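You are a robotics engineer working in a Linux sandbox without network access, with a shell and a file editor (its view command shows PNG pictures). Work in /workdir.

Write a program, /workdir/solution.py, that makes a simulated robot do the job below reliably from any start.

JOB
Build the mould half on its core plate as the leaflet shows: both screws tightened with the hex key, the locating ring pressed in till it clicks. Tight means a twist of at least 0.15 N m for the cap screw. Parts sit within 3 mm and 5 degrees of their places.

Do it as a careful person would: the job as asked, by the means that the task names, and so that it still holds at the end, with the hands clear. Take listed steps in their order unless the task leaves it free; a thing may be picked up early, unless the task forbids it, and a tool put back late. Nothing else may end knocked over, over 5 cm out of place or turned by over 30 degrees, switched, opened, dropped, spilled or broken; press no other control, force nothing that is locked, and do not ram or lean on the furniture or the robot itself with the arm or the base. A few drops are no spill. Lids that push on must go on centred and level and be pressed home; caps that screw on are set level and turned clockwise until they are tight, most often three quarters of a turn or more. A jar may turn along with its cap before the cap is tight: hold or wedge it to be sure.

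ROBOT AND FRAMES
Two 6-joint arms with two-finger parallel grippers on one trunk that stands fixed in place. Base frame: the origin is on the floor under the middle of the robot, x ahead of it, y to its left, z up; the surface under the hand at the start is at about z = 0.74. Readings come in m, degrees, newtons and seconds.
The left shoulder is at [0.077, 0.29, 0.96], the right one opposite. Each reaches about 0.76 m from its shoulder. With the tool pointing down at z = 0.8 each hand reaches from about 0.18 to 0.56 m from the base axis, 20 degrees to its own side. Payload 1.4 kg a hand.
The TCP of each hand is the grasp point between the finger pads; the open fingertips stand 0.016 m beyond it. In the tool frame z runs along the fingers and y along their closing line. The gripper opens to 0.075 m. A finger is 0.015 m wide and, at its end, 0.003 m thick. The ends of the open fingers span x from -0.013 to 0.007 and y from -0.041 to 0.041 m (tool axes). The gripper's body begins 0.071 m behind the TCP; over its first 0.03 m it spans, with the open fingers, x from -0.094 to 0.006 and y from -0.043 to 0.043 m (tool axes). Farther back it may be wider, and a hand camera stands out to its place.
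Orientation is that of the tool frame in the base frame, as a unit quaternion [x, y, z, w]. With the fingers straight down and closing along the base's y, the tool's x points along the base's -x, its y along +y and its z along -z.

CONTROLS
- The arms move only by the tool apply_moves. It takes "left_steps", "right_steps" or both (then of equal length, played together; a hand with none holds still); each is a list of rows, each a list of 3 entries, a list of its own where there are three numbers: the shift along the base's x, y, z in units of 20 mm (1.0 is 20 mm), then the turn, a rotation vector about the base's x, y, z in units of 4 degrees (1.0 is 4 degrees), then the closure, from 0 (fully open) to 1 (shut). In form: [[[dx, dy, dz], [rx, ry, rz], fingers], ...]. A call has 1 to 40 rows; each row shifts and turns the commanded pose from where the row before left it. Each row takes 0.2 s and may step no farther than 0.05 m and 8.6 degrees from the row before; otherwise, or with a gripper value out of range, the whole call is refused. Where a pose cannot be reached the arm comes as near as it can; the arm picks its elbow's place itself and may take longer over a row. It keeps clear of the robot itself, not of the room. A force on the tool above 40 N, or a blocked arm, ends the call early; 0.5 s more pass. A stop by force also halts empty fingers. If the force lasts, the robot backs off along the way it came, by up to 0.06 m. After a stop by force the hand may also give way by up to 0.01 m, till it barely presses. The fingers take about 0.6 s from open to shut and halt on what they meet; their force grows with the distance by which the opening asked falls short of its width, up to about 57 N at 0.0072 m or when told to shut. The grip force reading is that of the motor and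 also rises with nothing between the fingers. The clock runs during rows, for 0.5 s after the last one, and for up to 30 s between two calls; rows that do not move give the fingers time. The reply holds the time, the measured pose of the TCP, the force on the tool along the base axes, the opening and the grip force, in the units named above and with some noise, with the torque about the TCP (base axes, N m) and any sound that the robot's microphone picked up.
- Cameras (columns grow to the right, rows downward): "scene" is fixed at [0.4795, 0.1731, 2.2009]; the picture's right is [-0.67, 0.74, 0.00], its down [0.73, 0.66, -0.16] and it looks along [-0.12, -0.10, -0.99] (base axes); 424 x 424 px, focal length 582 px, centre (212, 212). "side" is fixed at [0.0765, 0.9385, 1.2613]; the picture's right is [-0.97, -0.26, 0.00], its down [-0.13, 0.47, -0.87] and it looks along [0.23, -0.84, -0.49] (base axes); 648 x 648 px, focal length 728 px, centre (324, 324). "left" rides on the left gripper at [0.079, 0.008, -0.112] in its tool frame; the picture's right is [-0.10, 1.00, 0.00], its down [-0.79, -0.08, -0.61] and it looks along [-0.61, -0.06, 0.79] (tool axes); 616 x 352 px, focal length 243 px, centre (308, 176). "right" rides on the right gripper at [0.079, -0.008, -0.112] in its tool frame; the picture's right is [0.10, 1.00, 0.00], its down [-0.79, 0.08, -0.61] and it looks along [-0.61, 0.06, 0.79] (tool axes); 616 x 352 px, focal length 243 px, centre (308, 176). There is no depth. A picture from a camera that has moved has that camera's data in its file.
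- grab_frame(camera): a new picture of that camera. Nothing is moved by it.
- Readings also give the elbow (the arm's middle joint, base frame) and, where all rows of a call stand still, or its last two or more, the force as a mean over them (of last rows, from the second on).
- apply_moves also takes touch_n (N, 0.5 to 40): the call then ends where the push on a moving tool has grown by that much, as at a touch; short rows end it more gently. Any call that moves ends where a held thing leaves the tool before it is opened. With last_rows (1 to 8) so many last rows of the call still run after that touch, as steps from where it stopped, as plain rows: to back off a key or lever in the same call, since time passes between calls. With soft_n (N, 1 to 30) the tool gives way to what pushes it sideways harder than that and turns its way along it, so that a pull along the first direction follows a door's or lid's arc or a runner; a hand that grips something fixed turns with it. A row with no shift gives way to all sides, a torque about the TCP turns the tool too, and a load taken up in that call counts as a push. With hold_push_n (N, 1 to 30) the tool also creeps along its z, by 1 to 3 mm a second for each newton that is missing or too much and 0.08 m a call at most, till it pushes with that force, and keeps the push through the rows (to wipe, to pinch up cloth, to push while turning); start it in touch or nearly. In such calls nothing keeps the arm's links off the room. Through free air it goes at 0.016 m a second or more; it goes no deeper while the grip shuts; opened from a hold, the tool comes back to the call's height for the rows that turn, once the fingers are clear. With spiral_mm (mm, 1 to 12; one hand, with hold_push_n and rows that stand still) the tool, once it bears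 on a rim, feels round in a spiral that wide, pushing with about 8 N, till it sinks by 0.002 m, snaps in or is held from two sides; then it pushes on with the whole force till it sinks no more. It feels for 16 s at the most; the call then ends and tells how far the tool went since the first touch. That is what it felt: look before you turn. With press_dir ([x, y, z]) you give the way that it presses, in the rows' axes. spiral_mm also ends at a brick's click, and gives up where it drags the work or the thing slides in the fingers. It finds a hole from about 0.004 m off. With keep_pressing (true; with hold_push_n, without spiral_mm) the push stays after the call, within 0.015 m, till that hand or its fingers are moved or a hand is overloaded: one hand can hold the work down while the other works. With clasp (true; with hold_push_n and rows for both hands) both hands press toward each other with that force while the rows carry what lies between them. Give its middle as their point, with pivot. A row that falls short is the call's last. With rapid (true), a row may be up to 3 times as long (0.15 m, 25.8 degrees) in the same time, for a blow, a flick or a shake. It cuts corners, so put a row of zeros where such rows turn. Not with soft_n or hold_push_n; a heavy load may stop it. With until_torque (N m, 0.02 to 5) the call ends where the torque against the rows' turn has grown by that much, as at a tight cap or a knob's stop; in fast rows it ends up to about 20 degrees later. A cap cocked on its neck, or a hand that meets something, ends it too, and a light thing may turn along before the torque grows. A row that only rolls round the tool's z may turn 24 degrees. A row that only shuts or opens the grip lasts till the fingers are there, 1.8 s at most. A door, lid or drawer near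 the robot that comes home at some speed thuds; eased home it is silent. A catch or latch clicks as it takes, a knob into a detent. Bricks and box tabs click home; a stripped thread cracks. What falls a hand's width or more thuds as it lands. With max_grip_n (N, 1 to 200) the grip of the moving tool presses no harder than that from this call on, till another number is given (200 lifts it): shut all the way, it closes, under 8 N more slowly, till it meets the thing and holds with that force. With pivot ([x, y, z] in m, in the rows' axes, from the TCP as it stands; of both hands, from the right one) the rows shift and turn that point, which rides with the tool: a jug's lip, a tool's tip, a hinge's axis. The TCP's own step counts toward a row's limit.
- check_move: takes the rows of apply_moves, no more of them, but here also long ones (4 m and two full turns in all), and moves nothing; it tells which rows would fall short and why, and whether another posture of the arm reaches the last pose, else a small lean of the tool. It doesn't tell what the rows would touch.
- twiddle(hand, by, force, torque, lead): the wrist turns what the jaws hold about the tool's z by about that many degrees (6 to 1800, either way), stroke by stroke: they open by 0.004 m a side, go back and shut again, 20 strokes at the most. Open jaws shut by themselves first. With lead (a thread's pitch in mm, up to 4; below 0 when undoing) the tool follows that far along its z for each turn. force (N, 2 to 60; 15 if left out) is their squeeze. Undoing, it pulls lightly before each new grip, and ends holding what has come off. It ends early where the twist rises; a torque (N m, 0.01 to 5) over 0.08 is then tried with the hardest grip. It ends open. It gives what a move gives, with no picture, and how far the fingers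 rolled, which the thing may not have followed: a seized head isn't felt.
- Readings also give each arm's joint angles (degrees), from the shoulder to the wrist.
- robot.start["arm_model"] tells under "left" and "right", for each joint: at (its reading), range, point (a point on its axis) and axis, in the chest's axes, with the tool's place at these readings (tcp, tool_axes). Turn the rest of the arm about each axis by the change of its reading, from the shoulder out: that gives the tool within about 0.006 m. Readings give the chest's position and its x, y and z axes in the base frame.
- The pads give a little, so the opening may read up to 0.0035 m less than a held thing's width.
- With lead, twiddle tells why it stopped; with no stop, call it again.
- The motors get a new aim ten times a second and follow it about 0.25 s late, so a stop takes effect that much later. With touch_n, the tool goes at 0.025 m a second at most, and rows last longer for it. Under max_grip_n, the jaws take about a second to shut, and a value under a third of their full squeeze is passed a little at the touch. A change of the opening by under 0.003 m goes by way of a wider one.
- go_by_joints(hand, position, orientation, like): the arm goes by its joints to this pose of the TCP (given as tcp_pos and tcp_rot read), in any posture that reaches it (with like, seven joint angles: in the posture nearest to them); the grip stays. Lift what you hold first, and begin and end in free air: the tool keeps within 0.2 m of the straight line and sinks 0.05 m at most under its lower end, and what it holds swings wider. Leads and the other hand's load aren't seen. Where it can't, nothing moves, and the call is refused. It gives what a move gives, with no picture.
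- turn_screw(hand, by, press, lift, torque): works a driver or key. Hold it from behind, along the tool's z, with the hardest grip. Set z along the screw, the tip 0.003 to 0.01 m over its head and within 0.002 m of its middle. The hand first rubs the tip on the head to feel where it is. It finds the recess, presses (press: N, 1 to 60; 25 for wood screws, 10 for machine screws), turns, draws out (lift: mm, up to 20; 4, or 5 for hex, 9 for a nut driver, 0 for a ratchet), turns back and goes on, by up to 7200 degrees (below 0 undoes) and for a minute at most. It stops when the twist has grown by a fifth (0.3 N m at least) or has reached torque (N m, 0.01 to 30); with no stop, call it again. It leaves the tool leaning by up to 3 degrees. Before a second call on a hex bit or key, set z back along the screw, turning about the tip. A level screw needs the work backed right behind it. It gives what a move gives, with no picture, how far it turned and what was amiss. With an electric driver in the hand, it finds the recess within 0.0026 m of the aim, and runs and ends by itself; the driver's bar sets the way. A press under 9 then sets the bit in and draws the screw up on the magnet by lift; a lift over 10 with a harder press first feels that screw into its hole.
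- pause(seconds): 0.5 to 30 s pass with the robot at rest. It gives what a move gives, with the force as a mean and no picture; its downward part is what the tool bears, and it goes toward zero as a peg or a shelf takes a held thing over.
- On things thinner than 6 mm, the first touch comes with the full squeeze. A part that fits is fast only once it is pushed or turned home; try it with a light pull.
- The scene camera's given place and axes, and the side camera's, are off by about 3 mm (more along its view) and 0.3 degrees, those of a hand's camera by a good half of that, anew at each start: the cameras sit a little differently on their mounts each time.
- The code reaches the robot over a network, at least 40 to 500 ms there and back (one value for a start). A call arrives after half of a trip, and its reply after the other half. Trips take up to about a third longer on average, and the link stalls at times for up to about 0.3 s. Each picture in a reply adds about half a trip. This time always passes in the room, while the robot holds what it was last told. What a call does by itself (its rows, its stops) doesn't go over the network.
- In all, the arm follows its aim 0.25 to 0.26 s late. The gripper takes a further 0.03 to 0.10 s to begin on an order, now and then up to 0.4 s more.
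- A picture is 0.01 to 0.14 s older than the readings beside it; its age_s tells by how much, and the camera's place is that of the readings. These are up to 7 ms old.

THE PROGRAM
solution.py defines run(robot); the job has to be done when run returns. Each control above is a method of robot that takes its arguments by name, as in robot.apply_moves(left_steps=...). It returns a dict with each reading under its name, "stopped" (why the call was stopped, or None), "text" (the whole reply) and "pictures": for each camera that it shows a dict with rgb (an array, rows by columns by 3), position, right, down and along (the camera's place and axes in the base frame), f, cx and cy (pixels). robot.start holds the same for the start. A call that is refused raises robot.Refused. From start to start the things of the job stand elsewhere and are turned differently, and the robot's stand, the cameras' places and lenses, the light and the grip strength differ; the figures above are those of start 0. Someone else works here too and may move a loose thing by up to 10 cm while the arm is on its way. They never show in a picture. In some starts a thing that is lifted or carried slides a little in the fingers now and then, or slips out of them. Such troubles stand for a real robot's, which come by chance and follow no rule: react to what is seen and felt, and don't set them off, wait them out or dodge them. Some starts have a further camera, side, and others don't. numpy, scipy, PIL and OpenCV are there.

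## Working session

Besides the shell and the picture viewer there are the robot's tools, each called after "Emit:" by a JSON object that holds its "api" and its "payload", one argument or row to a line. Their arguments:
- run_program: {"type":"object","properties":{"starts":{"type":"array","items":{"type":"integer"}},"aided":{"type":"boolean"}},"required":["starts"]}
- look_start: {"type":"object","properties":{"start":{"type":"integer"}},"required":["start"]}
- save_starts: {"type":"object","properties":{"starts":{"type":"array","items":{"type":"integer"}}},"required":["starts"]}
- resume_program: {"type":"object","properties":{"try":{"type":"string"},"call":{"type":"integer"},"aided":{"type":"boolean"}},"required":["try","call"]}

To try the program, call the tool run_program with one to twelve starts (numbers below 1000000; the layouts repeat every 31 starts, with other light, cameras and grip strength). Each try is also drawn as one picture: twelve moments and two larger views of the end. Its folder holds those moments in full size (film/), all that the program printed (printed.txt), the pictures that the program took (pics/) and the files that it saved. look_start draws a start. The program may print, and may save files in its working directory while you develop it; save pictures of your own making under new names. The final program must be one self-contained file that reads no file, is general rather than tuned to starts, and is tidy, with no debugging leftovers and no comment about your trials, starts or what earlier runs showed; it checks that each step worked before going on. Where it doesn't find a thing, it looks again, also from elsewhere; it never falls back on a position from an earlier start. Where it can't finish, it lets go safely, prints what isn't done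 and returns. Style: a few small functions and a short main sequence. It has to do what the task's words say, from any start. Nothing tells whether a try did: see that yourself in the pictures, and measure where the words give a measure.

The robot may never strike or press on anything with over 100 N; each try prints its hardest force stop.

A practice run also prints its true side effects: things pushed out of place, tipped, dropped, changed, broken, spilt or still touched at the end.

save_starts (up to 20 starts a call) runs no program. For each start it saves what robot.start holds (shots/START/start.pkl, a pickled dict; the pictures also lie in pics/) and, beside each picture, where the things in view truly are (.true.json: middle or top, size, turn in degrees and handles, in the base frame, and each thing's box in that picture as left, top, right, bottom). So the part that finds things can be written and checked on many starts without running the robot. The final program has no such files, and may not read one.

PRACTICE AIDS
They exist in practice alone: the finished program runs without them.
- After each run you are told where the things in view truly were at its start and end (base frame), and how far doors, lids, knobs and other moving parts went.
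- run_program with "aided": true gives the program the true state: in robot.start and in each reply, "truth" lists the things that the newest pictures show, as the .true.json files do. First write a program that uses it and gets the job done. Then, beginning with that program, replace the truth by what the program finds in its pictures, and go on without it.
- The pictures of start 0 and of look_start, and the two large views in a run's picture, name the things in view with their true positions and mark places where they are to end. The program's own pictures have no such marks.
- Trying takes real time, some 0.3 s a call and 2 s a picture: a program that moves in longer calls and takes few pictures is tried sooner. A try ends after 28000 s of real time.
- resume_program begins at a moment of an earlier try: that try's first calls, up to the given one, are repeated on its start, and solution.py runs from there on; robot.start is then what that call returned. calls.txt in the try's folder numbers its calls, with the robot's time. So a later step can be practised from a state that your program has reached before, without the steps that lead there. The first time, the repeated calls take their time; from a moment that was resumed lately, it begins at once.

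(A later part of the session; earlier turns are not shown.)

View /workdir/v/c.png

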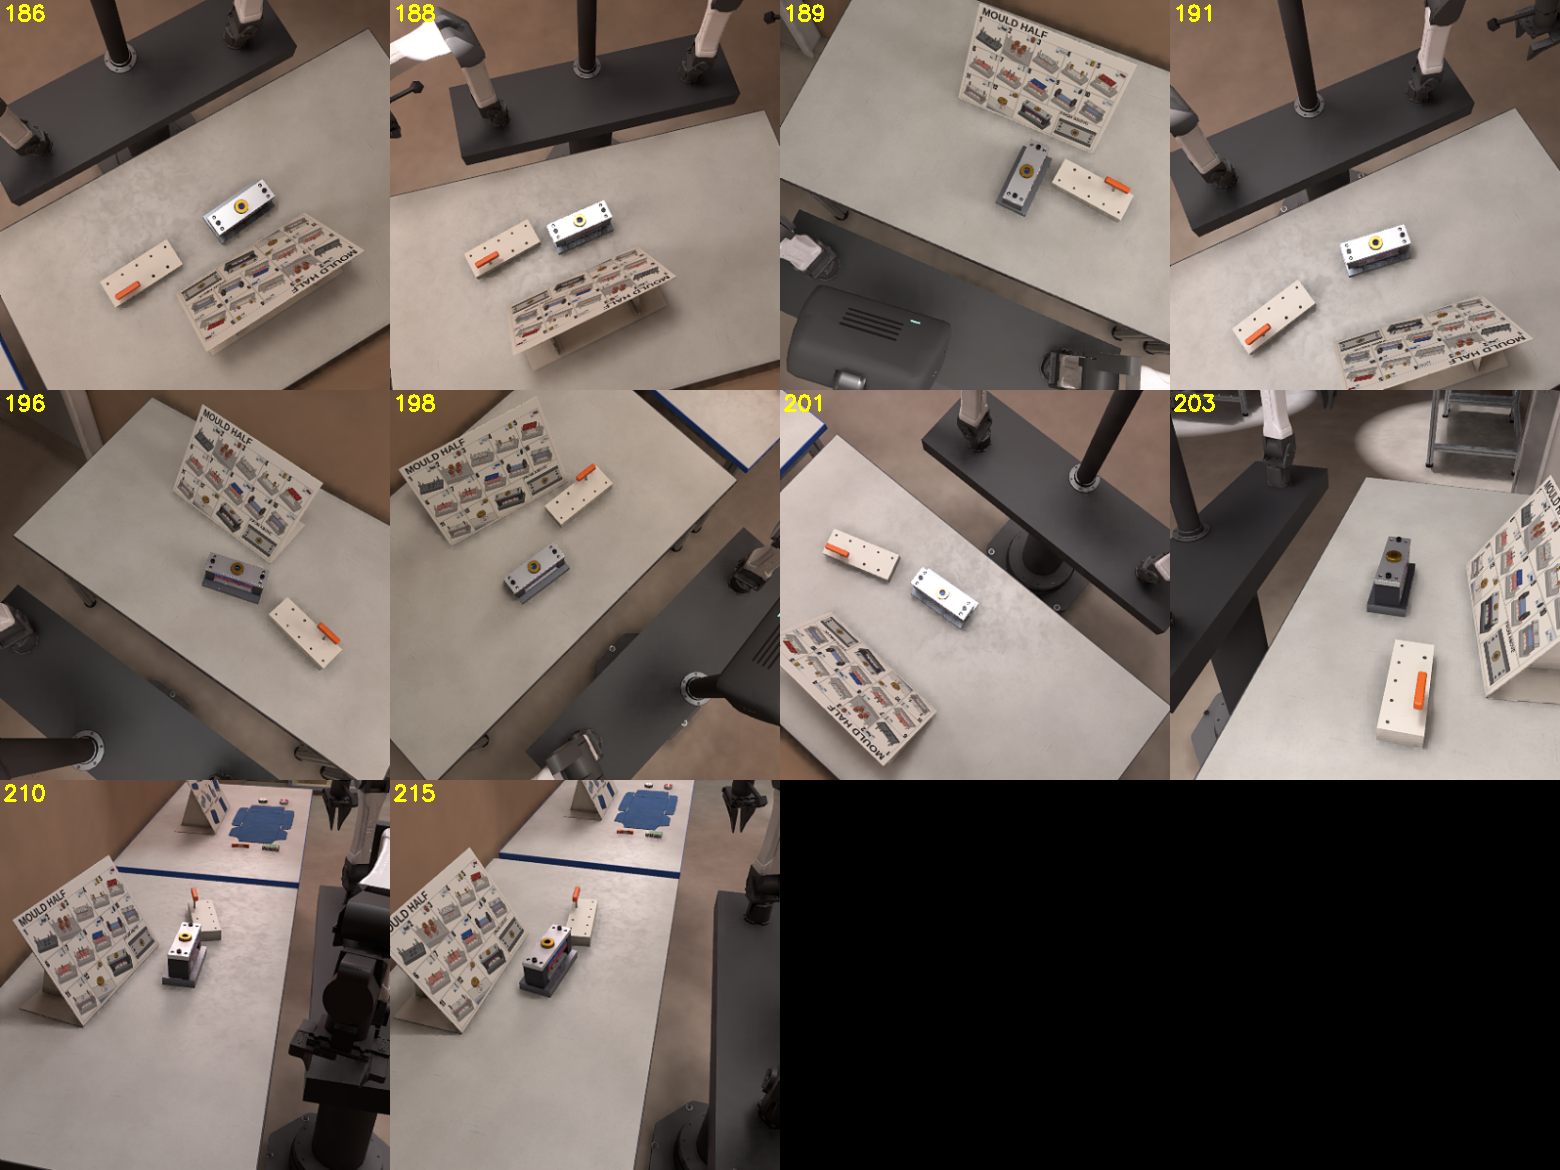

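```bash
cd /workdir && sed -n '/^def stroke/,/^def tighten/p' solution.py; grep -n -B1 -A22 "^def twist" solution.py | head -60; grep -n "TIGHT\|sounds" solution.py; echo ---; grep -n -i -E "open\(|pickle|imread|imwrite|truth|debug|trial|start [0-9]|earlier run|TODO|sleep" solution.py; grep -n "^import\|^from" solution.py; head -3 runs/034_start186/calls.txt; cat runs/034_*/printed.txt | sort | uniq -c
```

```text
def stroke(arm, screw, foot, span, aligned):
    """Puts the key into a screw and turns it; tells whether it went in and whether the screw is tight.

    A key whose flats are aligned with the socket's is wiggled in; any other is turned on the head till it drops in.
    """
    land(arm, foot)
    if aligned and not is_in(arm.held, screw):
        wiggle(arm, foot, 3, 3.2)
    tight = not is_in(arm.held, screw) and sweep(arm, foot @ shift(z=SOCKET - 2), 62, 3.2)
    went_in = is_in(arm.held, screw)
    if went_in:
        tight = tight or sweep(arm, foot @ shift(z=-1), span, 2)
        screw.local = shift(z=max(-PITCH * (span - 6) / 360, HOME - screw.local[Z, 3])) @ screw.local
    turn_back(arm, foot)
    return went_in, went_in and tight


def tighten(world, screw):
52-
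53:def twist(step):
54-    """The pose for a shift and a rotation vector."""
55-    step = np.asarray(step, float)
56-    pose = shift(*step[..., :3].T)
57-    pose[..., :3, :3] = Rotation.from_rotvec(step[..., 3:] * RAD).as_matrix()
58-    return pose
59-
60-
61-def gap(start, end):
62-    """The shift and rotation vector that lead from one pose to another, in the first one's axes."""
63-    step = inv(start) @ end
64-    return np.concatenate([step[..., :3, 3], Rotation.from_matrix(step[..., :3, :3]).as_rotvec() / RAD], -1)
65-
66-
67-def adjoint(pose):
68-    """Carries small twists from a pose's own axes into its parent's."""
69-    x, y, z = pose[:3, 3] * RAD
70-    matrix = np.zeros((6, 6))
71-    matrix[:3, :3] = matrix[3:, 3:] = pose[:3, :3]
72-    matrix[:3, 3:] = [[0, -z, y], [z, 0, -x], [-y, x, 0]] @ pose[:3, :3]
73-    return matrix
74-
75-
917:            self.world.sounds += str(self.reply.get('heard', ''))
1089:        self.beam, self.spots, self.whites, self.sounds, self.setbacks = shift(2), [], {}, '', 0
1790:TIGHT = 0.32  # N m as read: the twist that the job asks for, and more than the joints' friction on top
1839:        arm.follow(path, np.arange(len(path)) > 0, until_torque=0.7 * TIGHT)
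1840:        if key_twist(arm) < TIGHT / 2:
1847:        if key_twist(arm) > TIGHT:
1991:        elif 'snap' in world.sounds or 'click' in world.sounds:
---
6:import collections
7:import functools
8:import itertools
10:import cv2
11:import numpy as np
12:from numpy.linalg import inv, norm
13:from scipy.ndimage import map_coordinates
14:from scipy.spatial import ConvexHull, KDTree
15:from scipy.spatial.transform import Rotation
1 0.3 s grab_frame
2 6.9 s apply_moves
3 10.3 s apply_moves
     10 The mould half is built.
      1 no arm can bring the core insert to its place
      1 the core insert is not where it was
      1 the core insert slipped out of the fingers
      1 the ejector plate is not where it was
      2 the ejector plate slipped out of the fingers
      1 the spacer block is not where it was
      2 the spacer block slipped out of the fingers
```

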